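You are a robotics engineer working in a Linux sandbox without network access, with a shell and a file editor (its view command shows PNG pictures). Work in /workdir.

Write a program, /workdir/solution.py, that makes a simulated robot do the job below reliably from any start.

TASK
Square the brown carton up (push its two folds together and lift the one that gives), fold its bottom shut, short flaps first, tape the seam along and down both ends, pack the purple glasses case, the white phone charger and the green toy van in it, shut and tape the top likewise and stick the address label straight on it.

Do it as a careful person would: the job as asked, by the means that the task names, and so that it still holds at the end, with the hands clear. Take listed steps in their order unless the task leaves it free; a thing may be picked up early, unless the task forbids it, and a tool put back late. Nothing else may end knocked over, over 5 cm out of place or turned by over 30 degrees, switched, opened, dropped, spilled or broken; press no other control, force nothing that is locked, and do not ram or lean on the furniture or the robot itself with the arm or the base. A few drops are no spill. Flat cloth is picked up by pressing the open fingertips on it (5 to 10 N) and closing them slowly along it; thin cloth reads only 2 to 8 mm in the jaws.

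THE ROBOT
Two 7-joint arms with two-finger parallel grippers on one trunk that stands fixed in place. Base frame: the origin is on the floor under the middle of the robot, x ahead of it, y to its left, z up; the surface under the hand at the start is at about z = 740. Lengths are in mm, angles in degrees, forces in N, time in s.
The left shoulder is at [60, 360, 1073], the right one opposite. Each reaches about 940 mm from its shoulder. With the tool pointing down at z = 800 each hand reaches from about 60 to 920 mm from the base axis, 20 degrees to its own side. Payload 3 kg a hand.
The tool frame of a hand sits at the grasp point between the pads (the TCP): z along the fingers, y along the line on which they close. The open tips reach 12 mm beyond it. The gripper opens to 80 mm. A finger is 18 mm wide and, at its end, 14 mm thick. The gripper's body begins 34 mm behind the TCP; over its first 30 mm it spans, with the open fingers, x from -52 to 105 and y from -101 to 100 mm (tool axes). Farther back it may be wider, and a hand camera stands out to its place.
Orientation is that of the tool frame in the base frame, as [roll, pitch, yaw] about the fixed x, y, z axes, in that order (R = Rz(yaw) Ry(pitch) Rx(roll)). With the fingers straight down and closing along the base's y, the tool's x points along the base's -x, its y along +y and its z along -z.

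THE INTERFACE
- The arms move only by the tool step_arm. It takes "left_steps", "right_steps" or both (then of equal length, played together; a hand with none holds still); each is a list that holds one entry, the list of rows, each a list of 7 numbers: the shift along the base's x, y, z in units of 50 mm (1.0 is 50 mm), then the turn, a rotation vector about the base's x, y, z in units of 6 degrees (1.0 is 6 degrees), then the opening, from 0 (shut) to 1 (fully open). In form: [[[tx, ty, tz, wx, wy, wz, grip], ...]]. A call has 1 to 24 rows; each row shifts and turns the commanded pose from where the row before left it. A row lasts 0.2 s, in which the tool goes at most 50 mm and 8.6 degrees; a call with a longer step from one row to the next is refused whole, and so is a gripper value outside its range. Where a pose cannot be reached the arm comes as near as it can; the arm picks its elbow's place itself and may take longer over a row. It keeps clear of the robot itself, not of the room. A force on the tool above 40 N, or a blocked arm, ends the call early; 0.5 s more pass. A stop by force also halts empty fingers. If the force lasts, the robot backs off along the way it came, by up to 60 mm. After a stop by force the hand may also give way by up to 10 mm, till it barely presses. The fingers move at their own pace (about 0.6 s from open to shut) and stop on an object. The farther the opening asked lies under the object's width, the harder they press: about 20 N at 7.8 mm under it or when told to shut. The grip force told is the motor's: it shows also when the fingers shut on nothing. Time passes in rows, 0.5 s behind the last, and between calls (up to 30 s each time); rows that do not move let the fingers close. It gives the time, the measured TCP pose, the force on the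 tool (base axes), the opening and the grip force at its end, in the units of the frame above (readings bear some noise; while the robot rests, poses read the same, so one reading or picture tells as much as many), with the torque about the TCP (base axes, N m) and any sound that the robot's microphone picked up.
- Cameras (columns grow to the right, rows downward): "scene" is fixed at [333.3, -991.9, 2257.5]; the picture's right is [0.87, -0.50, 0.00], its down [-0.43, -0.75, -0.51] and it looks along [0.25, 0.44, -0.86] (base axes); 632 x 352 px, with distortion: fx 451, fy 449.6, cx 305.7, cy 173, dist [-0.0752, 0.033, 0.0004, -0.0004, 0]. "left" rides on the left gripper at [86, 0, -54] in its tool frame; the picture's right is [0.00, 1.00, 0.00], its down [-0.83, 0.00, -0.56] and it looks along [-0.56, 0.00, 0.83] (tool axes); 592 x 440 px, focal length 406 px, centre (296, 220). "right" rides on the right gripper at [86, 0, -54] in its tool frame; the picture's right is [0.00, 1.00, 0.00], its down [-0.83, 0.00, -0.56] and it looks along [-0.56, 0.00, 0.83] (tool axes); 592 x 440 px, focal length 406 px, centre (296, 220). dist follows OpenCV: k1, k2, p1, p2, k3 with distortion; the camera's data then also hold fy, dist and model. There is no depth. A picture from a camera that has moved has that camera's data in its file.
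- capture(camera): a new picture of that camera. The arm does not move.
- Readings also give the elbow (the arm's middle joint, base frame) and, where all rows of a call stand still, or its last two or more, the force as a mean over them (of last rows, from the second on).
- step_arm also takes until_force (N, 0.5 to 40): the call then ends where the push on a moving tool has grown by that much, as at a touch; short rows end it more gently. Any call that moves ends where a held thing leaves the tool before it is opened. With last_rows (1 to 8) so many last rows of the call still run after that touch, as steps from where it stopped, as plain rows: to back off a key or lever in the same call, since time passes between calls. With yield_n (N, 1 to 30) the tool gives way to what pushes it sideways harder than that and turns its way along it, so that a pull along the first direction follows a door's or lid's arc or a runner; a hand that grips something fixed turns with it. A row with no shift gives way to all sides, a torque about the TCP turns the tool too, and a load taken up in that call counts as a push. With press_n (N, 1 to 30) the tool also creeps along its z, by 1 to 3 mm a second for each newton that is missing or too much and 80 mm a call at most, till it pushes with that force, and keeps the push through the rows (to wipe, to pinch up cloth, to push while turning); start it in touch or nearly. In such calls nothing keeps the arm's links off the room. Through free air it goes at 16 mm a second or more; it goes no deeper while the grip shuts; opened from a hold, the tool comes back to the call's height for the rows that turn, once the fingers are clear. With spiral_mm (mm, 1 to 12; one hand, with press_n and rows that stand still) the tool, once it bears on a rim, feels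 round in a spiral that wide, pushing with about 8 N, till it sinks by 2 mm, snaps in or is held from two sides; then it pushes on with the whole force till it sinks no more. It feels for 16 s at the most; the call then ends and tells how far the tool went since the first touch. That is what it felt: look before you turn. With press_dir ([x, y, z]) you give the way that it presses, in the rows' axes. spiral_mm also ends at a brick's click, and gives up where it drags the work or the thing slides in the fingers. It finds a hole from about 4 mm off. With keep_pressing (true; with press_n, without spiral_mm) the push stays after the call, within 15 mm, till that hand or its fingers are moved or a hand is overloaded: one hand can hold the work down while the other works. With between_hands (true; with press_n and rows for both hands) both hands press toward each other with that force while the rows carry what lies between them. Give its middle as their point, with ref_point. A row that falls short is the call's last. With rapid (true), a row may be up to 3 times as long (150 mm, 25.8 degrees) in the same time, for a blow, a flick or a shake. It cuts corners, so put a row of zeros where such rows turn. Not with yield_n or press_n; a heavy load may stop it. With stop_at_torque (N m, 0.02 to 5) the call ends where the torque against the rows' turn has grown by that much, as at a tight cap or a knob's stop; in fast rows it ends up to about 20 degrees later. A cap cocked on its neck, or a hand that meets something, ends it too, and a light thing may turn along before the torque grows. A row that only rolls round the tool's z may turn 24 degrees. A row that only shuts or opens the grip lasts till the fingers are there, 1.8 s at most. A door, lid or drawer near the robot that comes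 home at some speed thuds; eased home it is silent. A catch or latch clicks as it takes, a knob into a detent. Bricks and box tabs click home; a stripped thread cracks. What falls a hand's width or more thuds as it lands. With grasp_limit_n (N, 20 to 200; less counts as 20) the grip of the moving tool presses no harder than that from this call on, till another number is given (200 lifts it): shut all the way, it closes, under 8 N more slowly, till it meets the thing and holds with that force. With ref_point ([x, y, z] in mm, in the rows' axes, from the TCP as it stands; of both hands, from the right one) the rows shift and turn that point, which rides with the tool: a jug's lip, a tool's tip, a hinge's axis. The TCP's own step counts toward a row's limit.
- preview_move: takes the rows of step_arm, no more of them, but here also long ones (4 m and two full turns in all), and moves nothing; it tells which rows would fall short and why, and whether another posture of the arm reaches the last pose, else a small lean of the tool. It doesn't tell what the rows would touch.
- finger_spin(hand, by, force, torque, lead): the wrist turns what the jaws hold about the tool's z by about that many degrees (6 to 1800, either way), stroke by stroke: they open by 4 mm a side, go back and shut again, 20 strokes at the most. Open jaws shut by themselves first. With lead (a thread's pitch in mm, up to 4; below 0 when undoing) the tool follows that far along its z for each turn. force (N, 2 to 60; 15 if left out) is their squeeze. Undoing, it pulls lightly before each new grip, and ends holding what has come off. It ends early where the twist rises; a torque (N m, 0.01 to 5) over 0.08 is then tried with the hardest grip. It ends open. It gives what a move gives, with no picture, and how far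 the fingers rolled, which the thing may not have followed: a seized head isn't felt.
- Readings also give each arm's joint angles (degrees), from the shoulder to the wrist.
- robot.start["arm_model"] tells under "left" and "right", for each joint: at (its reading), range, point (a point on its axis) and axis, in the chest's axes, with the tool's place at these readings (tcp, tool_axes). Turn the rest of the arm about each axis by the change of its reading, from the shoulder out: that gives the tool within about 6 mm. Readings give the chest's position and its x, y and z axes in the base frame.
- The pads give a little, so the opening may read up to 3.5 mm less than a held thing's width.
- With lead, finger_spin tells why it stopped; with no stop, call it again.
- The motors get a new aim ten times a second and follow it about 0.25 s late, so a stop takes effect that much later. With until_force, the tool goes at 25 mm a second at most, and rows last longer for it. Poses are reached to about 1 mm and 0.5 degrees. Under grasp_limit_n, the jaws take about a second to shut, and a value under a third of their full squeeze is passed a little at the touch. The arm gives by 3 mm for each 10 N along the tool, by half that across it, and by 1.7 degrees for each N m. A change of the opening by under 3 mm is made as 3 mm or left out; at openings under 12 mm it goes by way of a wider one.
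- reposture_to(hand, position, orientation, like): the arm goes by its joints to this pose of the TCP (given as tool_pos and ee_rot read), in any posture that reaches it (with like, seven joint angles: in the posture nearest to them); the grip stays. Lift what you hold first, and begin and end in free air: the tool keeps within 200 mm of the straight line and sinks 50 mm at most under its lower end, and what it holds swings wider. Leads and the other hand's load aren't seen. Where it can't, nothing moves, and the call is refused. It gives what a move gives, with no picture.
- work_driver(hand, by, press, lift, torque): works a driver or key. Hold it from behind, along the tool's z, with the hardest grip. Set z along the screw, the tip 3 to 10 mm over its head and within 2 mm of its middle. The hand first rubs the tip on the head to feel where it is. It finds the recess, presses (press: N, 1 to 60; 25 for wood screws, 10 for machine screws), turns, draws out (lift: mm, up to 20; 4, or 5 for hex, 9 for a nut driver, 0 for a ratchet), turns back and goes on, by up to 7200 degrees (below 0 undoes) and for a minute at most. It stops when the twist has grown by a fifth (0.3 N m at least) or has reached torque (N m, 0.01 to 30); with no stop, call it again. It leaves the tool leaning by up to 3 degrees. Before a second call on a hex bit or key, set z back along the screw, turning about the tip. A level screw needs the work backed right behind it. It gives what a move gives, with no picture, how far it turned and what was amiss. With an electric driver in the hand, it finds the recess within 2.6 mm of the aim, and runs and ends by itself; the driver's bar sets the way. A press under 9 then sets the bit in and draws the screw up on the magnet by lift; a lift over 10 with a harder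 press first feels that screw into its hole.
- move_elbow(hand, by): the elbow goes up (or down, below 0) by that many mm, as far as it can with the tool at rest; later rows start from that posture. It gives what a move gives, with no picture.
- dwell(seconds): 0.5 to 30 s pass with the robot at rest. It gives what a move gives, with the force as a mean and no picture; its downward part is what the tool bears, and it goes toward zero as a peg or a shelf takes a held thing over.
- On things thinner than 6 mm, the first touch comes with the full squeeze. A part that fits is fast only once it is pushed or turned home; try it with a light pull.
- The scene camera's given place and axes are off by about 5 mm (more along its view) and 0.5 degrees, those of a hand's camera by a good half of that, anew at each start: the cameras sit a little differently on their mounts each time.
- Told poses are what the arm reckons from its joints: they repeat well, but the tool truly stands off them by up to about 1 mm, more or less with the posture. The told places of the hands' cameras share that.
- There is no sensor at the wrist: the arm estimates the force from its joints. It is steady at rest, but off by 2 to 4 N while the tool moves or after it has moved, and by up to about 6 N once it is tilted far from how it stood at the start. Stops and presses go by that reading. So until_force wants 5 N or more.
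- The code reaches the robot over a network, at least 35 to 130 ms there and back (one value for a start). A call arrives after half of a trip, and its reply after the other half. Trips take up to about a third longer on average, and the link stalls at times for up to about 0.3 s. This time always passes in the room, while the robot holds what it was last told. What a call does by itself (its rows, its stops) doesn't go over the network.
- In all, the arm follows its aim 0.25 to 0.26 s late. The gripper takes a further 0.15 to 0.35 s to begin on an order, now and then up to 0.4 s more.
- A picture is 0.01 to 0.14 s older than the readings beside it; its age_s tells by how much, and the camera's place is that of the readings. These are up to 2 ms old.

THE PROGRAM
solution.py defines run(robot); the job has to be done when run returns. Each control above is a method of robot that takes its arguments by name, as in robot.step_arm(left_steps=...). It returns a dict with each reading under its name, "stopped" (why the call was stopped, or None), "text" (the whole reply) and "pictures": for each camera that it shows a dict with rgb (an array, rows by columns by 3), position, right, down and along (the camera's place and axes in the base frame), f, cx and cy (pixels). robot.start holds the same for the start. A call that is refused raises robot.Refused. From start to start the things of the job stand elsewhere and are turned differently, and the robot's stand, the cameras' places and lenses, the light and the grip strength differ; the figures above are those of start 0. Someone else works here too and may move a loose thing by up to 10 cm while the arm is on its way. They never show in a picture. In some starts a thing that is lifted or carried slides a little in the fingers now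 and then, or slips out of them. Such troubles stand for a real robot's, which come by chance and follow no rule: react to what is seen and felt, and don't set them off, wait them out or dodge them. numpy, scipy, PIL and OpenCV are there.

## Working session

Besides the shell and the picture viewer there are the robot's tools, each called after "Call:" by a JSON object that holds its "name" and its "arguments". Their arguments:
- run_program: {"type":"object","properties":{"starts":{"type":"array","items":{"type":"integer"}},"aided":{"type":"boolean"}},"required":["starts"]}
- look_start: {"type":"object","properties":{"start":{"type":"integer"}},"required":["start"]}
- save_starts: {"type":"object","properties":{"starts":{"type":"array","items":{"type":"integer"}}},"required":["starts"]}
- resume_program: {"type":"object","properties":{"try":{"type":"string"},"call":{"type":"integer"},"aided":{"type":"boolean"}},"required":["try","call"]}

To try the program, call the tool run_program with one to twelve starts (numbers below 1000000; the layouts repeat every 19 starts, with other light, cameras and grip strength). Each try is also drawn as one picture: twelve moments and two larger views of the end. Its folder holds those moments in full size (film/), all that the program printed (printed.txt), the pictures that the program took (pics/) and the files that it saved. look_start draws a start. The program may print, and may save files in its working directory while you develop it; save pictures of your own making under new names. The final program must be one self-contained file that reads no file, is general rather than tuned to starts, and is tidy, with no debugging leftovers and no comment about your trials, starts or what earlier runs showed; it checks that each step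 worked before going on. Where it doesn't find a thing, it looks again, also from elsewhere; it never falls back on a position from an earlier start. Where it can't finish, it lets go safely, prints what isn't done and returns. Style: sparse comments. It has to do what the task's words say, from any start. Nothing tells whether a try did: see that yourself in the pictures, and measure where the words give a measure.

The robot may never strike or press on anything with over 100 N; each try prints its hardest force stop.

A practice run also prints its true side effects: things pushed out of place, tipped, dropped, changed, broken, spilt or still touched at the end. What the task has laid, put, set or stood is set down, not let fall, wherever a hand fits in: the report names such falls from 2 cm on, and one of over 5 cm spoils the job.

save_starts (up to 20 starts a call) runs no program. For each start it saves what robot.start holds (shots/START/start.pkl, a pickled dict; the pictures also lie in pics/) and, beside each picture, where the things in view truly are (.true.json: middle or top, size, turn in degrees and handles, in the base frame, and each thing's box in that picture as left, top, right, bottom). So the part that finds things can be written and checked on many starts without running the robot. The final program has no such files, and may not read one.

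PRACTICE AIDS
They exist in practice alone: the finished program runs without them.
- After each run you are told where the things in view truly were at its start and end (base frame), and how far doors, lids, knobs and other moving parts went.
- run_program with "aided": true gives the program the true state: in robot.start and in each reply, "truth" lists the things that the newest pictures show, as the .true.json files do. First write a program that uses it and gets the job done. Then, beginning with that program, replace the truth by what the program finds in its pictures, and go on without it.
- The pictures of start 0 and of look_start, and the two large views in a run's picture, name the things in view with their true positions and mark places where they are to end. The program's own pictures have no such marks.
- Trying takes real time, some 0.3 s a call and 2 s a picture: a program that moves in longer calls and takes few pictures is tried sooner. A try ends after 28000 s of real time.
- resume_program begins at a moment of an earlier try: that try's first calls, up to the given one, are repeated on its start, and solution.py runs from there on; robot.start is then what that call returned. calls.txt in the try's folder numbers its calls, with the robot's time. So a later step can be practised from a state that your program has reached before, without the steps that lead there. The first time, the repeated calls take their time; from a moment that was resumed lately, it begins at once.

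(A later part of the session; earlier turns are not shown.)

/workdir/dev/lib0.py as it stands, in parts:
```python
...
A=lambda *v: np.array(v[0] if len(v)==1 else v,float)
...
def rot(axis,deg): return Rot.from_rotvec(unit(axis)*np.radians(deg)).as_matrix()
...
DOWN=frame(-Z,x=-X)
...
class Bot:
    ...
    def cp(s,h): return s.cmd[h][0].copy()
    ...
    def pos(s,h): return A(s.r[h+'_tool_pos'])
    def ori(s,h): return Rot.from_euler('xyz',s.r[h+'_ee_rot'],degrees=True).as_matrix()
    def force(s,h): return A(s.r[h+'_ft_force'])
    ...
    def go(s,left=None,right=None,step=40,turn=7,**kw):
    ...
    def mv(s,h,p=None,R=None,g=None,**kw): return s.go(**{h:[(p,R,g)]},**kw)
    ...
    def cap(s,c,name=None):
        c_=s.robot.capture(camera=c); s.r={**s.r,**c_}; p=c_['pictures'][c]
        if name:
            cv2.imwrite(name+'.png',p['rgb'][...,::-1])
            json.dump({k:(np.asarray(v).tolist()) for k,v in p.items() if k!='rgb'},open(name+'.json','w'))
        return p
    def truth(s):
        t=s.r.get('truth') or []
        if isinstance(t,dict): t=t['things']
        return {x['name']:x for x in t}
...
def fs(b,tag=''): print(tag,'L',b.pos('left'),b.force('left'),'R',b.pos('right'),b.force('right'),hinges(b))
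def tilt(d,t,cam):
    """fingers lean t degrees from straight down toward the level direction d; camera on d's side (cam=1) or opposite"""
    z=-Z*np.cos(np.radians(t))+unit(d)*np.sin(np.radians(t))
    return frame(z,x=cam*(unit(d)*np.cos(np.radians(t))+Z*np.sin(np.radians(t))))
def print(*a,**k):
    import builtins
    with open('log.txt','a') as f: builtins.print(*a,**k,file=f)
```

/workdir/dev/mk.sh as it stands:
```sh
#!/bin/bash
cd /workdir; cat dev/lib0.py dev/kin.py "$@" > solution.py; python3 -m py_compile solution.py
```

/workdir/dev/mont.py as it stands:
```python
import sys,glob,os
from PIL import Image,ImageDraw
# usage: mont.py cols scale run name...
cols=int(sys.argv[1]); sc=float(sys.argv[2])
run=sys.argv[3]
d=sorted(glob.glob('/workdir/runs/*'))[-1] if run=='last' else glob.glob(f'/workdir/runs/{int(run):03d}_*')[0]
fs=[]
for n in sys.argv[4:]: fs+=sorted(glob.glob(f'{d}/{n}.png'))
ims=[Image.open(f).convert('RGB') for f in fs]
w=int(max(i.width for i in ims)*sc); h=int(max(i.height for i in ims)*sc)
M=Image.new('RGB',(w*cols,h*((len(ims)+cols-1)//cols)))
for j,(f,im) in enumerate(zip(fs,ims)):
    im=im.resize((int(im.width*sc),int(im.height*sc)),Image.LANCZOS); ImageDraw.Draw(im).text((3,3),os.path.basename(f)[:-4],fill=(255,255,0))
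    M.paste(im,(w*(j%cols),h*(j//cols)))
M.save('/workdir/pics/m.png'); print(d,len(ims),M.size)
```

```bash
cd /workdir && dev/lg; python3 dev/mont.py 3 1 last 'a*'
```

```text
 L [660.  -50.2 876.6] [ 2.4 -0.8  1. ] R [ 700.1 -503.7  874.5] [-0.5  0.6  1.3] bbf=0 btf=0 bw=178 fbf=0 ftf=0 lbf=0 ltf=0 lw=2 in[628.0, -192.0, 828.0] yaw-85
 L [660.7 -49.5 756.3] [ 0.4 -0.3  0.3] R [ 700.5 -503.5  756.2] [-1.7  1.7  4.7] bbf=0 btf=0 bw=178 fbf=0 ftf=0 lbf=0 ltf=0 lw=2 in[628.0, -192.0, 828.0] yaw-85
[660.3 -50.4 756.4] [ 699.9 -503.7  755.4]
   stopped: stopped in row 14 (right hand): the force on the tool changed by as much as was asked; the commanded pose now lies on the row's line, as far along as the tool got
touch L [661.2 -46.7 758.4] [0.8 0.1 1.4] R [ 697.2 -472.1  756.1] [-1.6 -0.3 -0.7] bbf=0 btf=0 bw=178 fbf=0 ftf=0 lbf=0 ltf=0 lw=2 in[627.0, -175.0, 828.0] yaw-85
4 L [661.3 -45.9 758.4] [0.2 1.6 2.1] R [ 696.4 -470.2  755.3] [-0.2 -1.3  0.6] bbf=0 btf=0 bw=178 fbf=0 ftf=0 lbf=0 ltf=0 lw=2 in[627.0, -173.0, 829.0] yaw-85
7 L [661.6 -45.3 758.5] [0.  3.8 2.7] R [ 696.4 -468.9  755.4] [ 0.1 -4.5  0.3] bbf=0 btf=0 bw=178 fbf=0 ftf=0 lbf=0 ltf=0 lw=2 in[627.0, -172.0, 829.0] yaw-85
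3 L [661.7 -44.9 758.4] [-0.4  5.   3.3] R [ 696.3 -468.4  757.9] [ 1.1 -5.7 -0.3] bbf=0 btf=0 bw=178 fbf=0 ftf=0 lbf=0 ltf=0 lw=2 in[627.0, -171.0, 830.0] yaw-85
4 L [661.6 -44.6 758.5] [0.  4.8 2.6] R [ 696.1 -468.3  760.8] [ 0.3 -6.  -1.7] bbf=0 btf=0 bw=178 fbf=0 ftf=0 lbf=0 ltf=0 lw=2 in[627.0, -170.0, 830.0] yaw-85
6 L [661.6 -44.4 758.6] [-0.2  5.1  3.1] R [ 696.  -467.7  766.7] [ 1.9 -7.3  0.3] bbf=0 btf=0 bw=178 fbf=0 ftf=0 lbf=0 ltf=0 lw=2 in[627.0, -169.0, 832.0] yaw-85
9 L [661.7 -44.2 758.7] [-0.4  5.5  3.3] R [ 696.4 -467.   776. ] [ 0.4 -7.1  0.3] bbf=0 btf=0 bw=178 fbf=0 ftf=0 lbf=0 ltf=0 lw=2 in[627.0, -167.0, 835.0] yaw-85
13 L [661.8 -43.7 758.9] [-0.4  6.4  3.5] R [ 695.9 -465.8  788. ] [ 0.3 -6.3  1.3] bbf=0 btf=0 bw=178 fbf=0 ftf=0 lbf=0 ltf=0 lw=2 in[627.0, -164.0, 838.0] yaw-85
18 L [662.  -43.  758.9] [-0.5  7.9  3.7] R [ 695.9 -463.1  803.2] [ -0.1 -10.3   0.6] bbf=0 btf=0 bw=178 fbf=0 ftf=0 lbf=0 ltf=0 lw=2 in[627.0, -159.0, 842.0] yaw-85
25 L [662.7 -40.9 759.4] [-1.6 11.6  4.9] R [ 695.3 -458.   823.2] [  0.6 -13.8   1.4] bbf=0 btf=0 bw=178 fbf=0 ftf=0 lbf=0 ltf=0 lw=2 in[627.0, -152.0, 847.0] yaw-86
35 L [663.6 -39.  760.6] [-1.1 15.1  7.3] R [ 694.7 -447.4  850.6] [  0.8 -21.8   5.2] bbf=0 btf=0 bw=178 fbf=0 ftf=0 lbf=0 ltf=0 lw=2 in[626.0, -140.0, 854.0] yaw-86
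45 L [664.7 -36.4 762.9] [-1.5 20.5 11.1] R [ 693.7 -433.2  876.7] [  1.8 -29.5   7.9] bbf=0 btf=0 bw=178 fbf=0 ftf=0 lbf=0 ltf=0 lw=2 in[626.0, -126.0, 860.0] yaw-86
   stopped: stopped in row 8 (right hand): the force on the tool passed its limit at 41 N (the readings are from after the stop); the commanded pose is now the measured one
   note: ['stops so far: 1, the hardest at 41 N']
55 L [664.5 -35.3 763.2] [-0.1 -1.2  0.4] R [ 693.8 -417.4  893.6] [-0.4 -0.7  0.7] bbf=0.4 btf=0.4 bw=178 fbf=0.1 ftf=0.3 lbf=0.2 ltf=-0 lw=2 in[628.0, -148.0, 828.0] yaw-86
   note: ['stops so far: 1, the hardest at 41 N']
65 L [666.3 -34.4 764.8] [ 1.2 -0.1 -0.9] R [ 688.2 -367.4  904.8] [-1.5  1.3  1. ] bbf=0.4 btf=0.4 bw=178 fbf=0.1 ftf=0.3 lbf=0.2 ltf=-0 lw=2 in[628.0, -148.0, 828.0] yaw-86
 L [666.3 -34.4 764.8] [ 1.2 -0.1 -0.9] R [ 688.2 -367.4  904.8] [-1.5  1.3  1. ] bbf=0.4 btf=0.4 bw=178 fbf=0.1 ftf=0.3 lbf=0.2 ltf=-0 lw=2 in[628.0, -148.0, 828.0] yaw-86
/workdir/runs/008_start2 3 (1896, 352)
```

View /workdir/pics/m.png

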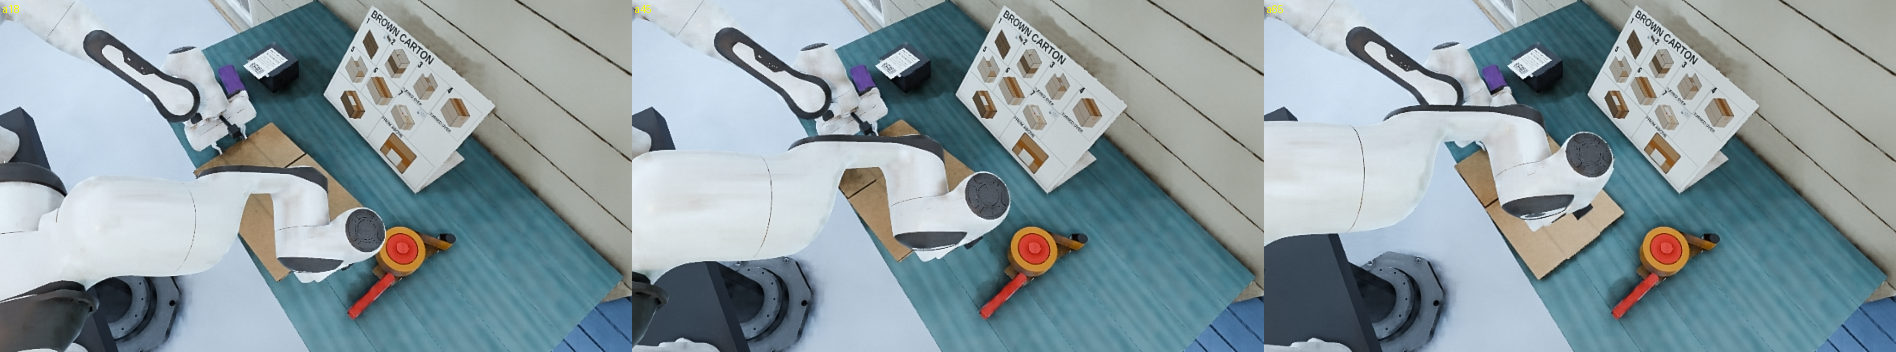

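```bash
cd /workdir
cat > dev/e1.py <<'EOF'
def run(robot):
    b=Bot(robot)
    def ang(): return b.truth()['brown carton left wall']['now']
    first=True
    for tL,hL,tR,hR in [(8,743.5,10,749.5),(8,743,-10,752),(0,741,0,741)]:
        T=b.truth(); I=T['brown carton inside']
        u=rot(Z,I['yaw'])@X; w=np.cross(Z,u)
        F=A(I['top'])+44.5*w-120*u; F[2]=740
        RL=tilt(u,tL,1); RR=tilt(-u,tR,1)
        pl=F-3*u-RL@A(9,0,12); pl[2]+=hL-740
        pr=F+413*u-RR@A(9,0,12); pr[2]+=(hR if tR>=0 else 741)-740
        b.go(left=[(pl+(120 if first else 30)*Z-6*u,RL,60)],right=[(pr+(120 if first else 30)*Z+6*u,RR,60)]); first=False
        b.go(left=[(pl-6*u,),(pl,)],right=[(pr+6*u,),(pr,)],step=10); fs(b,(tL,hL,tR,hR)); print(pl,pr)
        for i in range(14):
            s=b.go(left=[(b.cp('left')+1.5*u,)],right=[(b.cp('right')-1.5*u,)],step=1); fs(b,i)
            if s or abs(b.force('right')@u)>30 or ang()>4: break
        if not s and ang()<4:
            for i in range(4):
                s=b.go(right=[(b.cp('right')+2*Z,)],step=1); fs(b,'up')
                if s: break
        if ang()>4: break
        b.go(left=[(b.pos('left')-12*u,)],right=[(b.pos('right')+12*u,)],step=4)
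    b.cap('scene','a'); b.cap('left','al'); b.cap('right','ar')
EOF
dev/mk.sh dev/e1.py
```

```text
(no output)
```

Call:
{"name": "run_program", "arguments": {"starts": [2], "aided": true}}

```text
start 2: the program ran to its end; ended at 27 s after 23 calls; force stops 0; side effects: post carton is still touched; post carton right is still touched; post carton back is still touched; post carton left is still touched; picture: runs/009_start2/film.png
truly, at the start (base frame, mm): purple glasses case middle [773.0, 156.0, 758.0], turned -98.0 degrees; brown carton inside top [628.0, -192.0, 828.0], turned -85.0 degrees; white phone charger middle [628.0, 61.0, 754.0], turned -18.0 degrees; green toy van middle [662.0, 226.0, 759.0], turned -12.0 degrees; address label middle [879.0, 119.0, 815.0], turned -81.0 degrees; brown carton back bottom flap middle [594.0, -366.0, 752.0], turned to 0.0 degrees (shut 90.0, open 0.0); brown carton front bottom flap middle [579.0, -196.0, 742.0], turned to 0.0 degrees (shut 90.0, open 0.0); brown carton back wall middle [687.0, -358.0, 752.0], turned to 178.0 degrees (shut 90.0, open 0.0); brown carton left bottom flap middle [580.0, -161.0, 749.0], turned to 0.0 degrees (shut 90.0, open 0.0); brown carton left wall middle [670.0, -153.0, 749.0], turned to 2.0 degrees (shut 90.0, open 0.0); brown carton back top flap middle [781.0, -349.0, 752.0], turned to 0.0 degrees (shut 90.0, open 0.0); brown carton front top flap middle [766.0, -180.0, 742.0], turned to 0.0 degrees (shut 90.0, open 0.0); brown carton left top flap middle [759.0, -146.0, 749.0], turned to 0.0 degrees (shut 90.0, open 0.0); label feeder middle [905.0, 123.0, 777.0], turned -81.0 degrees
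truly, at the end (base frame, mm): purple glasses case middle [773.0, 156.0, 758.0], turned -98.0 degrees; brown carton inside top [632.0, -193.0, 828.0], turned -85.0 degrees; address label middle [879.0, 119.0, 815.0], turned -81.0 degrees; brown carton left wall middle [673.0, -154.0, 754.0], turned to 5.9 degrees (shut 90.0, open 0.0); brown carton left top flap middle [763.0, -147.0, 754.0], turned to 0.0 degrees (shut 90.0, open 0.0); brown carton left bottom flap middle [584.0, -161.0, 754.0], turned to 0.0 degrees (shut 90.0, open 0.0); brown carton back wall middle [689.0, -358.0, 763.0], turned to 174.1 degrees (shut 90.0, open 0.0); red tape gun middle [802.0, -571.0, 769.0], turned 7.0 degrees; brown carton back bottom flap middle [596.0, -365.0, 763.0], turned to 0.0 degrees (shut 90.0, open 0.0); brown carton front top flap middle [770.0, -182.0, 742.0], turned to 0.0 degrees (shut 90.0, open 0.0); brown carton back top flap middle [783.0, -351.0, 763.0], turned to 0.0 degrees (shut 90.0, open 0.0); label feeder middle [905.0, 123.0, 777.0], turned -81.0 degrees
truly, parts that move: brown carton back bottom flap turns from 90 (shut) to 0 (open) degrees: 0 at the start, 0 to 0 on the way, 0 at the end; brown carton front bottom flap turns from 90 (shut) to 0 (open) degrees: 0 at the start, 0 to 0 on the way, 0 at the end; brown carton back wall turns from 90 (shut) to 0 (open) degrees: 178 at the start, 174.1 to 178 on the way, 174.1 at the end; brown carton left bottom flap turns from 90 (shut) to 0 (open) degrees: 0 at the start, 0 to 0 on the way, 0 at the end; brown carton left wall turns from 90 (shut) to 0 (open) degrees: 2 at the start, 2 to 5.9 on the way, 5.9 at the end; brown carton back top flap turns from 90 (shut) to 0 (open) degrees: 0 at the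 start, 0 to 0 on the way, 0 at the end; brown carton front top flap turns from 90 (shut) to 0 (open) degrees: 0 at the start, 0 to 0 on the way, 0 at the end; brown carton left top flap turns from 90 (shut) to 0 (open) degrees: 0 at the start, 0 to 0 on the way, 0 at the end
```

```bash
cd /workdir && dev/lg | sed 's/bbf.*lw=/lw=/'; python3 dev/mont.py 3 1 last 'a*'
```

```text
(8, 743.5, 10, 749.5) L [660.9 -54.6 754.9] [0.9 0.  0.3] R [ 699.6 -490.6  760.5] [-2.6  0.2  0.7] lw=2 in[628.0, -192.0, 828.0] yaw-85
[660.7 -55.  754.1] [ 698.8 -490.9  759.8]
0 L [661.2 -56.  754.7] [ 0.5 -0.4  0.6] R [ 699.3 -489.1  760.7] [-1.6  0.  -0.4] lw=2 in[628.0, -192.0, 828.0] yaw-85
1 L [661.4 -57.3 754.7] [ 0.4 -0.1  0.5] R [ 699.  -487.9  760.6] [-1.9  1.2 -0.1] lw=2 in[628.0, -192.0, 828.0] yaw-85
2 L [661.7 -58.2 754.7] [0.1 1.6 1.2] R [ 698.7 -487.4  760.6] [-1.6 -2.  -0.9] lw=2 in[628.0, -192.0, 828.0] yaw-85
3 L [661.9 -58.4 754.8] [-0.5  4.8  1.6] R [ 698.6 -487.3  760.9] [-0.1 -4.2  0.1] lw=2 in[628.0, -192.0, 829.0] yaw-85
4 L [662.2 -58.7 754.4] [-0.9  7.4  2.4] R [ 698.2 -487.6  760.8] [-0.3 -7.1  0. ] lw=2 in[628.0, -192.0, 829.0] yaw-85
5 L [662.4 -58.8 754.4] [-1.2  9.6  2.5] R [ 698.  -487.4  760.9] [ 0.4 -9.7  0.2] lw=2.3 in[629.0, -192.0, 828.0] yaw-85
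6 L [663.3 -59.1 754.6] [-2.1 12.4  3.2] R [ 697.7 -487.8  760.6] [  2.  -11.6  -0.1] lw=2.2 in[629.0, -192.0, 828.0] yaw-85
7 L [663.4 -59.1 754.6] [-2.4 14.5  3.4] R [ 697.6 -487.7  760.8] [  2.4 -14.8   0. ] lw=2.2 in[629.0, -192.0, 828.0] yaw-85
8 L [664.  -59.3 754.6] [-3.2 17.   4.4] R [ 697.5 -488.1  761.5] [  1.  -16.7   1. ] lw=2.4 in[630.0, -193.0, 828.0] yaw-85
9 L [664.4 -59.4 754.6] [-3.1 18.8  4.6] R [ 697.4 -488.   762.4] [  0.6 -18.3   0.2] lw=2.6 in[630.0, -193.0, 828.0] yaw-85
10 L [665.  -60.  754.6] [-4.3 21.8  5.7] R [ 697.3 -488.1  762.5] [  0.5 -19.8  -0.1] lw=2.7 in[631.0, -193.0, 828.0] yaw-85
11 L [665.5 -59.6 754.6] [-3.5 25.3  5.6] R [ 697.3 -487.9  762.9] [  1.3 -23.    0.4] lw=2.8 in[631.0, -193.0, 828.0] yaw-85
12 L [665.9 -59.8 754.7] [-4.8 28.   6.7] R [ 697.2 -488.3  762.9] [  1.6 -27.5   1.6] lw=2.9 in[631.0, -193.0, 828.0] yaw-85
13 L [666.  -59.9 754.7] [-5.1 30.1  6.7] R [ 697.1 -488.3  762.8] [  1.8 -29.7   1.5] lw=2.8 in[631.0, -193.0, 828.0] yaw-85
up L [666.1 -60.  754.7] [-4.8 29.9  6.4] R [ 696.8 -488.2  765.3] [  1.5 -29.1   1.1] lw=3.6 in[631.0, -193.0, 828.0] yaw-85
up L [666.1 -60.  754.7] [-4.9 30.1  6.8] R [ 696.7 -488.1  767.4] [  1.9 -29.    0.9] lw=4.3 in[632.0, -193.0, 828.0] yaw-85
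up L [666.2 -60.  754.7] [-4.6 29.8  6.5] R [ 696.4 -487.6  769.2] [  1.8 -28.3   2.4] lw=5 in[632.0, -193.0, 828.0] yaw-85
up L [666.2 -59.9 754.7] [-4.6 30.1  6.7] R [ 696.7 -487.6  772.1] [  1.3 -29.1   1.8] lw=5.9 in[632.0, -193.0, 828.0] yaw-85
/workdir/runs/009_start2 3 (1896, 440)
```

View /workdir/pics/m.png

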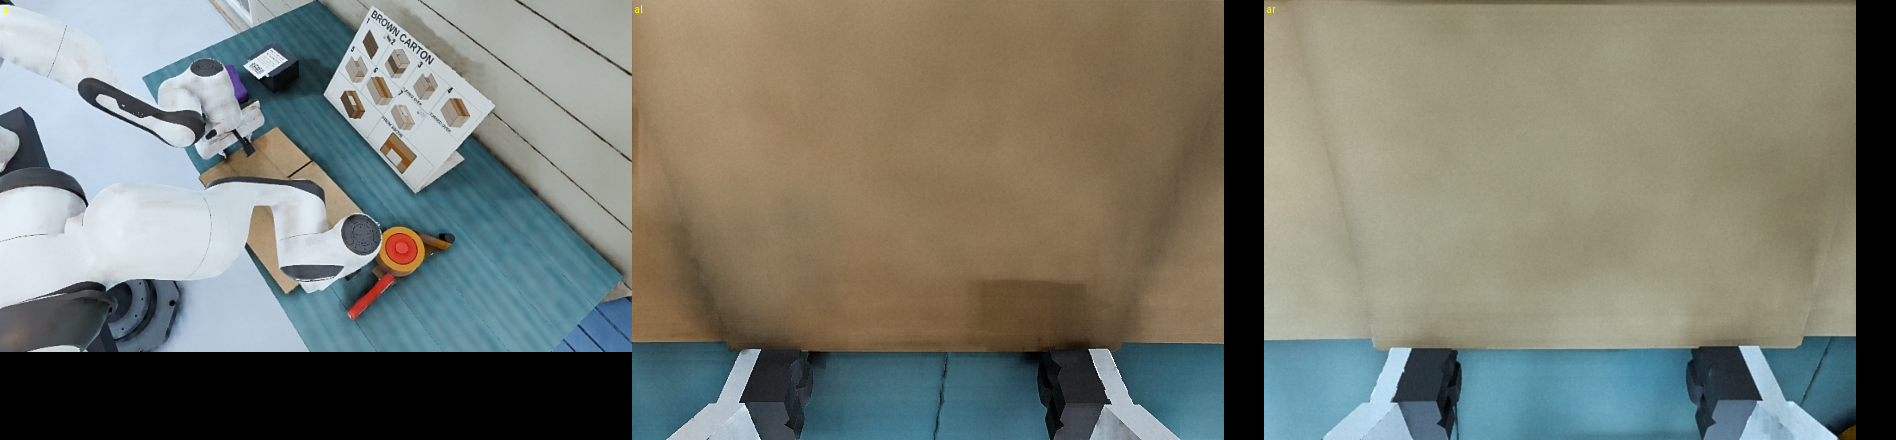

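```bash
cd /workdir && tail -5 runs/009_start2/calls.txt; cat > dev/e1.py <<'EOF'
def run(robot):
    b=Bot(robot)
    def ang(): return b.truth()['brown carton left wall']['now']
    u=rot(Z,-85)@X; w=np.cross(Z,u)
    cl=b.pos('left')+b.ori('left')@A(9,0,12); cr=b.pos('right')+b.ori('right')@A(9,0,12)
    t0=np.radians(5.9)
    for th,tL,tR,rel in [(10,8,10,4),(15,15,10,8),(22,25,15,12),(30,35,20,14),(40,45,25,15),(50,48,30,15),(60,48,35,15),(68,48,40,15)]:
        t=np.radians(th); RL=tilt(u,tL,1); RR=tilt(-u,tR,1)
        l=cl-rel*u; l[2]=max(cl[2],741+18*np.sin(np.radians(tL)))
        r=cr+u*170*(np.cos(t)-np.cos(t0))+Z*170*(np.sin(t)-np.sin(t0))+rel*u*.8
        b.go(left=[(l-RL@A(9,0,12),RL)],right=[(r-RR@A(9,0,12),RR)],step=4,turn=2); fs(b,th)
        if th in(30,50,68): b.cap('scene','a%d'%th)
    for th in (60,50,40,30):
        t=np.radians(th)
        r=cr+u*170*(np.cos(t)-np.cos(t0))+Z*170*(np.sin(t)-np.sin(t0))+rel*u*.8
        b.go(right=[(r-RR@A(9,0,12),RR)],step=6,turn=2); fs(b,th)
EOF
dev/mk.sh dev/e1.py
```

```text
19 25.9 s step_arm
20 26.9 s step_arm
21 27.0 s capture
22 27.1 s capture
23 27.3 s capture
```

Call:
{"name": "resume_program", "arguments": {"try": "009_start2", "call": 21, "aided": true}}

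```text
start 2: the program ran to its end; ended at 48 s after 15 calls; force stops 0; side effects: post carton is still touched; post carton right is still touched; post carton back is still touched; lost charger is still touched; picture: runs/010_start2/film.png
truly, at the start (base frame, mm): purple glasses case middle [773.0, 156.0, 758.0], turned -98.0 degrees; brown carton inside top [628.0, -192.0, 828.0], turned -85.0 degrees; white phone charger middle [628.0, 61.0, 754.0], turned -18.0 degrees; green toy van middle [662.0, 226.0, 759.0], turned -12.0 degrees; address label middle [879.0, 119.0, 815.0], turned -81.0 degrees; brown carton back bottom flap middle [594.0, -366.0, 752.0], turned to 0.0 degrees (shut 90.0, open 0.0); brown carton front bottom flap middle [579.0, -196.0, 742.0], turned to 0.0 degrees (shut 90.0, open 0.0); brown carton back wall middle [687.0, -358.0, 752.0], turned to 178.0 degrees (shut 90.0, open 0.0); brown carton left bottom flap middle [580.0, -161.0, 749.0], turned to 0.0 degrees (shut 90.0, open 0.0); brown carton left wall middle [670.0, -153.0, 749.0], turned to 2.0 degrees (shut 90.0, open 0.0); brown carton back top flap middle [781.0, -349.0, 752.0], turned to 0.0 degrees (shut 90.0, open 0.0); brown carton front top flap middle [766.0, -180.0, 742.0], turned to 0.0 degrees (shut 90.0, open 0.0); brown carton left top flap middle [759.0, -146.0, 749.0], turned to 0.0 degrees (shut 90.0, open 0.0); label feeder middle [905.0, 123.0, 777.0], turned -81.0 degrees
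truly, at the end (base frame, mm): purple glasses case middle [773.0, 156.0, 758.0], turned -98.0 degrees; brown carton inside top [631.0, -197.0, 836.0], turned -85.0 degrees; white phone charger middle [627.0, 68.0, 754.0], turned -16.0 degrees; green toy van middle [662.0, 226.0, 759.0], turned -12.0 degrees; address label middle [879.0, 119.0, 815.0], turned -81.0 degrees; brown carton left wall middle [670.0, -141.0, 803.0], turned to 33.2 degrees (shut 90.0, open 0.0); brown carton right wall middle [693.0, -382.0, 784.0], turned to 33.2 degrees (shut 90.0, open 0.0); brown carton right bottom flap middle [603.0, -390.0, 784.0], turned to -0.0 degrees (shut 90.0, open 0.0); brown carton left top flap middle [760.0, -133.0, 803.0], turned to 0.0 degrees (shut 90.0, open 0.0); brown carton left bottom flap middle [581.0, -150.0, 803.0], turned to 0.0 degrees (shut 90.0, open 0.0); brown carton back wall middle [689.0, -335.0, 837.0], turned to 146.8 degrees (shut 90.0, open 0.0); brown carton right top flap middle [783.0, -373.0, 784.0], turned to -0.0 degrees (shut 90.0, open 0.0); brown carton back bottom flap middle [595.0, -344.0, 837.0], turned to 0.0 degrees (shut 90.0, open 0.0); brown carton front top flap middle [768.0, -179.0, 750.0], turned to -0.0 degrees (shut 90.0, open 0.0); brown carton front bottom flap middle [581.0, -196.0, 750.0], turned to 0.5 degrees (shut 90.0, open 0.0); brown carton back top flap middle [782.0, -326.0, 837.0], turned to 0.0 degrees (shut 90.0, open 0.0)
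truly, parts that move: brown carton back bottom flap turns from 90 (shut) to 0 (open) degrees: 0 at the start, 0 to 0 on the way, 0 at the end; brown carton front bottom flap turns from 90 (shut) to 0 (open) degrees: 0 at the start, 0 to 0.5 on the way, 0.5 at the end; brown carton back wall turns from 90 (shut) to 0 (open) degrees: 178 at the start, 108 to 178 on the way, 146.8 at the end; brown carton left bottom flap turns from 90 (shut) to 0 (open) degrees: 0 at the start, 0 to 0 on the way, 0 at the end; brown carton left wall turns from 90 (shut) to 0 (open) degrees: 2 at the start, 2 to 72 on the way, 33.2 at the end; brown carton back top flap turns from 90 (shut) to 0 (open) degrees: 0 at the start, 0 to 0 on the way, 0 at the end; brown carton front top flap turns from 90 (shut) to 0 (open) degrees: 0 at the start, 0 to 0 on the way, -0 at the end; brown carton left top flap turns from 90 (shut) to 0 (open) degrees: 0 at the start, 0 to 0 on the way, 0 at the end
```

```bash
cd /workdir && dev/lg | sed 's/bbf.*lw=/lw=/'; python3 dev/mont.py 3 1 last 'a*'
```

```text
10 L [666.  -59.4 754.6] [-1.7 22.9  4.7] R [ 697.7 -485.9  782.8] [  1.7 -22.    2.6] lw=9.7 in[632.0, -193.0, 828.0] yaw-85
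15 L [664.2 -57.1 754.4] [ 0.3 14.   0.8] R [ 697.3 -482.   797.2] [  0.1 -15.2   2.4] lw=14.8 in[630.0, -192.0, 829.0] yaw-85
22 L [663.2 -54.9 755.4] [ 0.2  9.3 -1. ] R [ 697.3 -475.9  814.6] [ 0.7 -9.2  1.8] lw=22.3 in[631.0, -193.0, 830.0] yaw-85
30 L [662.2 -53.1 755.5] [ 1.   6.7 -2. ] R [ 697.1 -465.9  834.7] [-1.8 -6.1  1.5] lw=30.7 in[630.0, -193.0, 832.0] yaw-85
40 L [662.2 -52.5 758.6] [2.4 4.2 3.9] R [ 695.6 -450.4  857.8] [-0.6 -4.2  4.1] lw=41.9 rbf=-0 in[630.0, -195.0, 834.0] yaw-85
50 L [662.8 -53.2 761.1] [ 1.3  3.9 10.5] R [ 693.7 -430.2  879. ] [-0.1 -4.8  4.7] lw=53.3 rbf=-0 in[631.0, -197.0, 836.0] yaw-85
60 L [662.7 -53.1 761.1] [ 1.7  3.8 10.1] R [ 691.8 -406.6  895.4] [-0.9 -5.8  5.6] lw=63.5 rbf=-0 rtf=-0 in[631.0, -197.0, 836.0] yaw-85
68 L [662.8 -53.2 761.1] [1.8 3.3 9.8] R [ 689.7 -385.5  905.8] [-0.5 -4.  10.6] lw=71.9 rbf=-0 rtf=-0 in[631.0, -198.0, 837.0] yaw-85
60 L [662.8 -53.4 760.9] [2.  3.8 9.8] R [ 691.6 -406.6  895. ] [-1.4 -3.9  9.9] lw=63.8 rbf=-0 in[631.0, -198.0, 836.0] yaw-85
50 L [662.8 -53.5 761. ] [2.1 3.8 9.7] R [ 694.  -430.5  877.4] [ 0.  -4.1  7.7] lw=53.7 rbf=-0 in[631.0, -198.0, 836.0] yaw-85
40 L [662.8 -53.6 760.9] [1.5 3.7 9.9] R [ 695.9 -451.7  855.6] [ 0.3 -4.7  5.1] lw=43.4 rbf=-0 in[631.0, -197.0, 836.0] yaw-85
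30 L [662.8 -53.6 760.9] [ 1.9  3.6 10. ] R [ 697.5 -468.7  830.8] [ 0.8 -3.3  3.6] lw=33.2 rbf=-0 in[631.0, -198.0, 836.0] yaw-85
/workdir/runs/010_start2 3 (1896, 352)
```

View /workdir/pics/m.png

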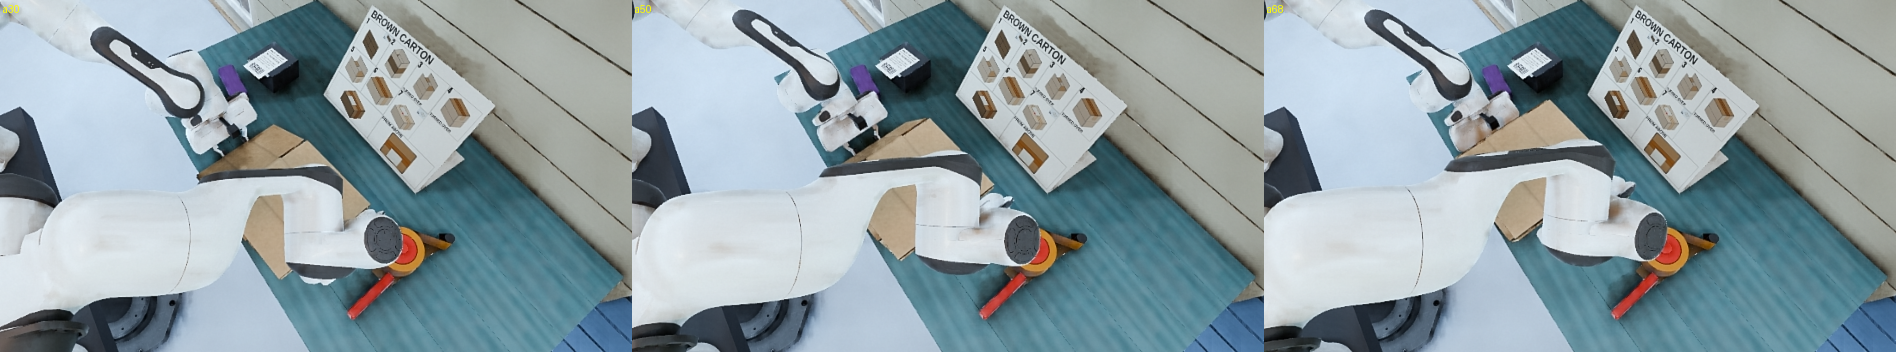

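```bash
cd /workdir && tail -9 runs/010_start2/calls.txt; cat > dev/e1.py <<'EOF'
def run(robot):
    b=Bot(robot)
    def ang(): return b.truth()['brown carton left wall']['now']
    u=rot(Z,-85)@X; w=np.cross(Z,u)
    fs(b)
    cl=b.pos('left')+b.ori('left')@A(9,0,12); cr=b.pos('right')+b.ori('right')@A(9,0,12)
    t0=np.radians(68)
    def at(th): t=np.radians(th); return cr+u*170*(np.cos(t)-np.cos(t0))+Z*170*(np.sin(t)-np.sin(t0))-8*Z
    RR=tilt(-u,55,1)
    RL=tilt(u,65,1); l=cl+Z*40+u*8
    b.go(left=[(l-RL@A(9,0,12)-u*3,RL)],step=4,turn=2); fs(b,'l')
    b.go(right=[(at(68)+8*Z-RR@A(9,0,12),RR)],step=4,turn=2); fs(b,'r')
    b.go(right=[(at(30)+30*u+40*Z-RR@A(9,0,12),RR)],step=6); fs(b,'free')
    robot.dwell(seconds=5); b.mv('right'); fs(b,'free'); b.cap('scene','a0')
    for top in (80,90,100,110):
        a=ang()
        b.go(right=[(at(a)+15*u-20*Z-RR@A(9,0,12),RR)],step=20)
        b.go(right=[(at(th)-15*Z-RR@A(9,0,12),RR) for th in np.arange(a,top+1,2)],step=6); fs(b,top)
        b.go(right=[(b.cp('right')+70*u,)],step=6); fs(b,'free')
    b.r=robot.dwell(seconds=20); fs(b,'free'); b.cap('scene','a1')
EOF
dev/mk.sh dev/e1.py
```

```text
28 37.7 s step_arm
29 37.8 s capture
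30 40.1 s step_arm
31 41.9 s step_arm
32 42.0 s capture
33 43.5 s step_arm
34 45.1 s step_arm
35 46.7 s step_arm
36 48.4 s step_arm
```

Call:
{"name": "resume_program", "arguments": {"try": "010_start2", "call": 32, "aided": true}}

```text
start 2: the program ran to its end; ended at 134 s after 23 calls; force stops 2, the hardest at 45 N; side effects: none; picture: runs/011_start2/film.png
truly, at the start (base frame, mm): purple glasses case middle [773.0, 156.0, 758.0], turned -98.0 degrees; brown carton inside top [628.0, -192.0, 828.0], turned -85.0 degrees; white phone charger middle [628.0, 61.0, 754.0], turned -18.0 degrees; green toy van middle [662.0, 226.0, 759.0], turned -12.0 degrees; address label middle [879.0, 119.0, 815.0], turned -81.0 degrees; brown carton back bottom flap middle [594.0, -366.0, 752.0], turned to 0.0 degrees (shut 90.0, open 0.0); brown carton front bottom flap middle [579.0, -196.0, 742.0], turned to 0.0 degrees (shut 90.0, open 0.0); brown carton back wall middle [687.0, -358.0, 752.0], turned to 178.0 degrees (shut 90.0, open 0.0); brown carton left bottom flap middle [580.0, -161.0, 749.0], turned to 0.0 degrees (shut 90.0, open 0.0); brown carton left wall middle [670.0, -153.0, 749.0], turned to 2.0 degrees (shut 90.0, open 0.0); brown carton back top flap middle [781.0, -349.0, 752.0], turned to 0.0 degrees (shut 90.0, open 0.0); brown carton front top flap middle [766.0, -180.0, 742.0], turned to 0.0 degrees (shut 90.0, open 0.0); brown carton left top flap middle [759.0, -146.0, 749.0], turned to 0.0 degrees (shut 90.0, open 0.0); label feeder middle [905.0, 123.0, 777.0], turned -81.0 degrees
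truly, at the end (base frame, mm): purple glasses case middle [773.0, 156.0, 758.0], turned -98.0 degrees; brown carton inside top [627.0, -169.0, 829.0], turned -85.0 degrees; address label middle [879.0, 119.0, 815.0], turned -81.0 degrees; brown carton left wall middle [668.0, -124.0, 775.0], turned to 20.3 degrees (shut 90.0, open 0.0); brown carton back wall middle [686.0, -324.0, 805.0], turned to 159.7 degrees (shut 90.0, open 0.0); brown carton left top flap middle [758.0, -116.0, 775.0], turned to 0.1 degrees (shut 90.0, open 0.0); brown carton left bottom flap middle [578.0, -132.0, 775.0], turned to 0.1 degrees (shut 90.0, open 0.0); brown carton back bottom flap middle [592.0, -332.0, 804.0], turned to 0.0 degrees (shut 90.0, open 0.0); brown carton back top flap middle [779.0, -315.0, 805.0], turned to 0.0 degrees (shut 90.0, open 0.0); brown carton right bottom flap middle [600.0, -373.0, 771.0], turned to 0.0 degrees (shut 90.0, open 0.0); brown carton front top flap middle [765.0, -157.0, 742.0], turned to -0.0 degrees (shut 90.0, open 0.0); brown carton front bottom flap middle [578.0, -173.0, 742.0], turned to 0.4 degrees (shut 90.0, open 0.0); red tape gun middle [805.0, -573.0, 769.0], turned 5.0 degrees; label feeder middle [905.0, 123.0, 777.0], turned -81.0 degrees; carton leaflet middle [1085.0, -248.0, 873.0], turned -90.0 degrees
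truly, parts that move: brown carton back bottom flap turns from 90 (shut) to 0 (open) degrees: 0 at the start, 0 to 0 on the way, 0 at the end; brown carton front bottom flap turns from 90 (shut) to 0 (open) degrees: 0 at the start, 0 to 0.5 on the way, 0.4 at the end; brown carton back wall turns from 90 (shut) to 0 (open) degrees: 178 at the start, 99.1 to 178 on the way, 159.7 at the end; brown carton left bottom flap turns from 90 (shut) to 0 (open) degrees: 0 at the start, 0 to 0.1 on the way, 0.1 at the end; brown carton left wall turns from 90 (shut) to 0 (open) degrees: 2 at the start, 2 to 80.9 on the way, 20.3 at the end; brown carton back top flap turns from 90 (shut) to 0 (open) degrees: 0 at the start, 0 to 0 on the way, 0 at the end; brown carton front top flap turns from 90 (shut) to 0 (open) degrees: 0 at the start, 0 to 0 on the way, -0 at the end; brown carton left top flap turns from 90 (shut) to 0 (open) degrees: 0 at the start, 0 to 0.1 on the way, 0.1 at the end
```

```bash
cd /workdir && dev/lg | sed 's/bbf.*lw=/lw=/'; python3 dev/mont.py 3 1 last 'a*'
```

```text
 L [662.7 -53.2 761.4] [1.9 3.6 9.9] R [ 689.8 -385.3  905.8] [-0.6 -4.  10.8] lw=72 rbf=-0
l L [663.1 -58.9 791.6] [ 2.5  3.9 -0.9] R [ 690.  -385.3  905.9] [-1.2 -4.4 11.3] lw=80.6 rbf=-0
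r L [662.7 -59.  791.9] [ 2.9  3.  -0.7] R [ 690.1 -385.9  902.6] [-1.4 -3.6 10.6] lw=80.9 rbf=-0
free L [662.9 -59.7 791.8] [3.6 0.4 0.3] R [ 699.3 -496.   857.6] [-1.3  0.8  0.1] lw=21.2 rbf=-0
free L [662.9 -59.8 791.8] [3.5 0.4 0.2] R [ 699.4 -495.8  857.8] [-1.4  1.   0. ] lw=21.2 rbf=-0
   stopped: stopped in row 24 (right hand): the force on the tool passed its limit at 45 N (the readings are from after the stop); the commanded pose is now the measured one
   note: ['stops so far: 1, the hardest at 45 N']
80 L [663.8 -52.8 791.4] [ 2.7  0.  -0.8] R [ 693.6 -420.6  879. ] [0.5 3.  1.7] lw=30.8 in[631.0, -206.0, 852.0] yaw-85
   note: ['stops so far: 1, the hardest at 45 N']
free L [664.5 -52.3 791.9] [ 2.6  0.2 -0.8] R [ 700.1 -492.1  881.2] [-2.4  1.4  0.5] lw=21.4 in[629.0, -185.0, 829.0] yaw-85
   stopped: stopped in row 6 (right hand): the force on the tool passed its limit at 40 N (the readings are from after the stop); the commanded pose is now the measured one
   note: ['stops so far: 2, the hardest at 45 N']
   note: ['stops so far: 2, the hardest at 45 N']
90 L [664.5 -52.2 791.8] [ 2.7  0.3 -0.3] R [ 685.  -324.2  891.8] [-1.2  3.   0.4] lw=24.6 in[627.0, -169.0, 828.0] yaw-85
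   note: ['stops so far: 2, the hardest at 45 N']
free L [664.5 -52.1 791.9] [ 2.7  0.4 -0.2] R [ 690.2 -394.7  891.7] [-3.   0.7  1.3] lw=24.6 in[627.0, -169.0, 828.0] yaw-85
   note: ['stops so far: 2, the hardest at 45 N']
   note: ['stops so far: 2, the hardest at 45 N']
100 L [664.6 -52.2 791.8] [ 2.8  0.1 -0.9] R [ 681.9 -291.8  889.8] [-1.2  0.6  1.2] lw=24.6 in[627.0, -169.0, 828.0] yaw-85
   note: ['stops so far: 2, the hardest at 45 N']
free L [664.6 -52.2 791.8] [ 2.8  0.2 -0.9] R [ 688.1 -361.8  889.5] [-0.9  3.9  1.4] lw=24.6 in[627.0, -169.0, 828.0] yaw-85
   note: ['stops so far: 2, the hardest at 45 N']
   note: ['stops so far: 2, the hardest at 45 N']
110 L [664.5 -52.2 791.9] [ 2.7  0.3 -0.9] R [ 679.7 -263.1  881.9] [-2.7  0.7  2.2] lw=20.3 in[627.0, -169.0, 829.0] yaw-85
   note: ['stops so far: 2, the hardest at 45 N']
free L [664.5 -52.2 791.8] [ 2.7  0.3 -0.8] R [ 685.9 -333.6  881.6] [-0.9 -0.1  1.9] lw=20.3 in[627.0, -169.0, 829.0] yaw-85
free L [664.5 -52.1 791.8] [ 2.6  0.2 -0.9] R [ 685.9 -333.1  881.7] [-0.9 -0.2  1.9] lw=20.3 in[627.0, -169.0, 829.0] yaw-85
/workdir/runs/011_start2 2 (1896, 352)
```

View /workdir/pics/m.png

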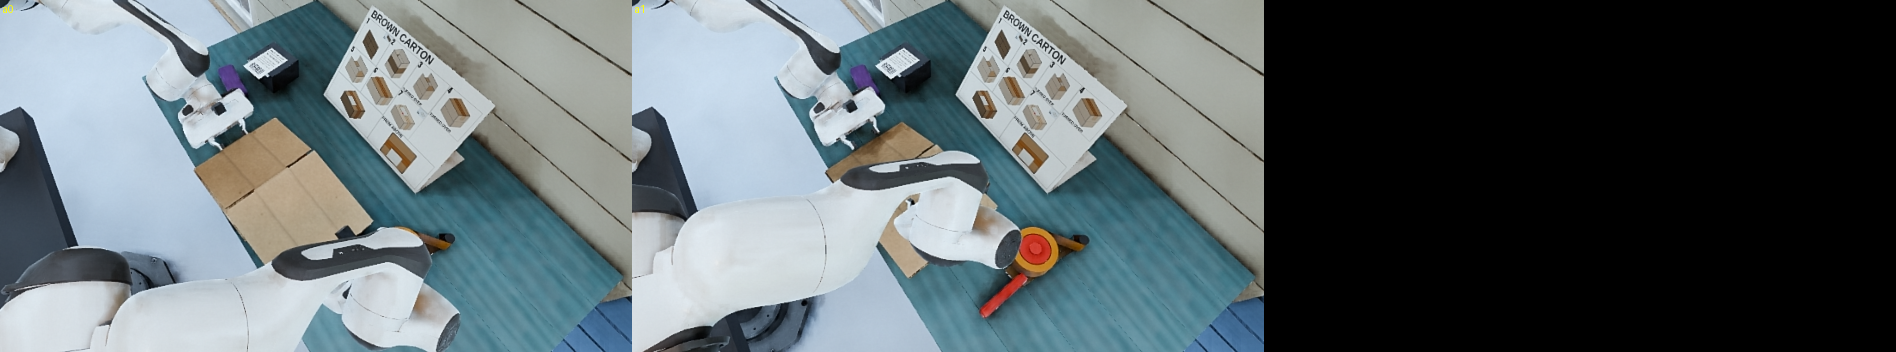

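```bash
cd /workdir && cat > dev/e1.py <<'EOF'
def run(robot):
    b=Bot(robot)
    def ang():
        T=b.truth()
        for n in('left','right'):
            if f'brown carton {n} wall' in T: return T[f'brown carton {n} wall']['now']
    u=rot(Z,-85)@X; w=np.cross(Z,u)
    fs(b)
    cr=b.pos('right')+b.ori('right')@A(9,0,12); RR=b.ori('right')
    t0=np.radians(ang())
    def at(th): t=np.radians(th); return cr+u*170*(np.cos(t)-np.cos(t0))+Z*170*(np.sin(t)-np.sin(t0))
    b.go(right=[(at(90)-RR@A(9,0,12),RR)],step=6); fs(b,90)
    b.go(left=[(b.cp('left')-60*u+30*Z,),((550,300,1050),DOWN)],step=20); fs(b,'l')
    for th in (100,110,120,130):
        b.go(right=[(at(th)-RR@A(9,0,12),RR)],step=6); fs(b,th)
    b.cap('scene','a0')
    for th in (120,110,100,90,80):
        b.go(right=[(at(th)+(120-th)*.3*Z-RR@A(9,0,12),RR)],step=6); fs(b,th)
    b.go(right=[(b.cp('right')+30*Z,)],step=6); fs(b,'free')
    b.go(right=[((550,-450,1050),DOWN)]); b.cap('scene','a1'); fs(b,'free')
    b.r=robot.dwell(seconds=20); fs(b,'free')
EOF
dev/mk.sh dev/e1.py
```

```text
(no output)
```

Call:
{"name": "resume_program", "arguments": {"try": "011_start2", "call": 34, "aided": true}}

```text
start 2: the program ran to its end; ended at 96 s after 16 calls; force stops 0; side effects: none; picture: runs/012_start2/film.png
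truly, at the start (base frame, mm): purple glasses case middle [773.0, 156.0, 758.0], turned -98.0 degrees; brown carton inside top [628.0, -192.0, 828.0], turned -85.0 degrees; white phone charger middle [628.0, 61.0, 754.0], turned -18.0 degrees; green toy van middle [662.0, 226.0, 759.0], turned -12.0 degrees; address label middle [879.0, 119.0, 815.0], turned -81.0 degrees; brown carton back bottom flap middle [594.0, -366.0, 752.0], turned to 0.0 degrees (shut 90.0, open 0.0); brown carton front bottom flap middle [579.0, -196.0, 742.0], turned to 0.0 degrees (shut 90.0, open 0.0); brown carton back wall middle [687.0, -358.0, 752.0], turned to 178.0 degrees (shut 90.0, open 0.0); brown carton left bottom flap middle [580.0, -161.0, 749.0], turned to 0.0 degrees (shut 90.0, open 0.0); brown carton left wall middle [670.0, -153.0, 749.0], turned to 2.0 degrees (shut 90.0, open 0.0); brown carton back top flap middle [781.0, -349.0, 752.0], turned to 0.0 degrees (shut 90.0, open 0.0); brown carton front top flap middle [766.0, -180.0, 742.0], turned to 0.0 degrees (shut 90.0, open 0.0); brown carton left top flap middle [759.0, -146.0, 749.0], turned to 0.0 degrees (shut 90.0, open 0.0); label feeder middle [905.0, 123.0, 777.0], turned -81.0 degrees
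truly, at the end (base frame, mm): purple glasses case middle [773.0, 156.0, 758.0], turned -98.0 degrees; white phone charger middle [627.0, 68.0, 754.0], turned -16.0 degrees; green toy van middle [662.0, 226.0, 759.0], turned -12.0 degrees; address label middle [879.0, 119.0, 815.0], turned -81.0 degrees; brown carton back bottom flap middle [592.0, -296.0, 808.0], turned to 0.0 degrees (shut 90.0, open 0.0); brown carton right bottom flap middle [603.0, -336.0, 773.0], turned to 0.5 degrees (shut 90.0, open 0.0); brown carton back wall middle [685.0, -279.0, 808.0], turned to 158.6 degrees (shut 90.0, open 0.0); brown carton right wall middle [692.0, -321.0, 773.0], turned to 21.4 degrees (shut 90.0, open 0.0); brown carton back top flap middle [777.0, -263.0, 808.0], turned to 0.0 degrees (shut 90.0, open 0.0); brown carton right top flap middle [780.0, -304.0, 773.0], turned to 0.4 degrees (shut 90.0, open 0.0); red tape gun middle [802.0, -571.0, 769.0], turned 7.0 degrees; brown carton front bottom flap middle [564.0, -141.0, 742.0], turned to 0.8 degrees (shut 90.0, open 0.0); brown carton left bottom flap middle [560.0, -99.0, 776.0], turned to 0.2 degrees (shut 90.0, open 0.0)
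truly, parts that move: brown carton back bottom flap turns from 90 (shut) to 0 (open) degrees: 0 at the start, 0 to 0 on the way, 0 at the end; brown carton front bottom flap turns from 90 (shut) to 0 (open) degrees: 0 at the start, 0 to 0.8 on the way, 0.8 at the end; brown carton back wall turns from 90 (shut) to 0 (open) degrees: 178 at the start, 89.4 to 178 on the way, 158.6 at the end; brown carton left bottom flap turns from 90 (shut) to 0 (open) degrees: 0 at the start, 0 to 0.2 on the way, 0.2 at the end; brown carton left wall turns from 90 (shut) to 0 (open) degrees: 2 at the start, 2 to 90.6 on the way, 21.4 at the end; brown carton back top flap turns from 90 (shut) to 0 (open) degrees: 0 at the start, 0 to 0 on the way, 0 at the end; brown carton front top flap turns from 90 (shut) to 0 (open) degrees: 0 at the start, 0 to 0 on the way, 0 at the end; brown carton left top flap turns from 90 (shut) to 0 (open) degrees: 0 at the start, 0 to 0.2 on the way, 0.2 at the end
```

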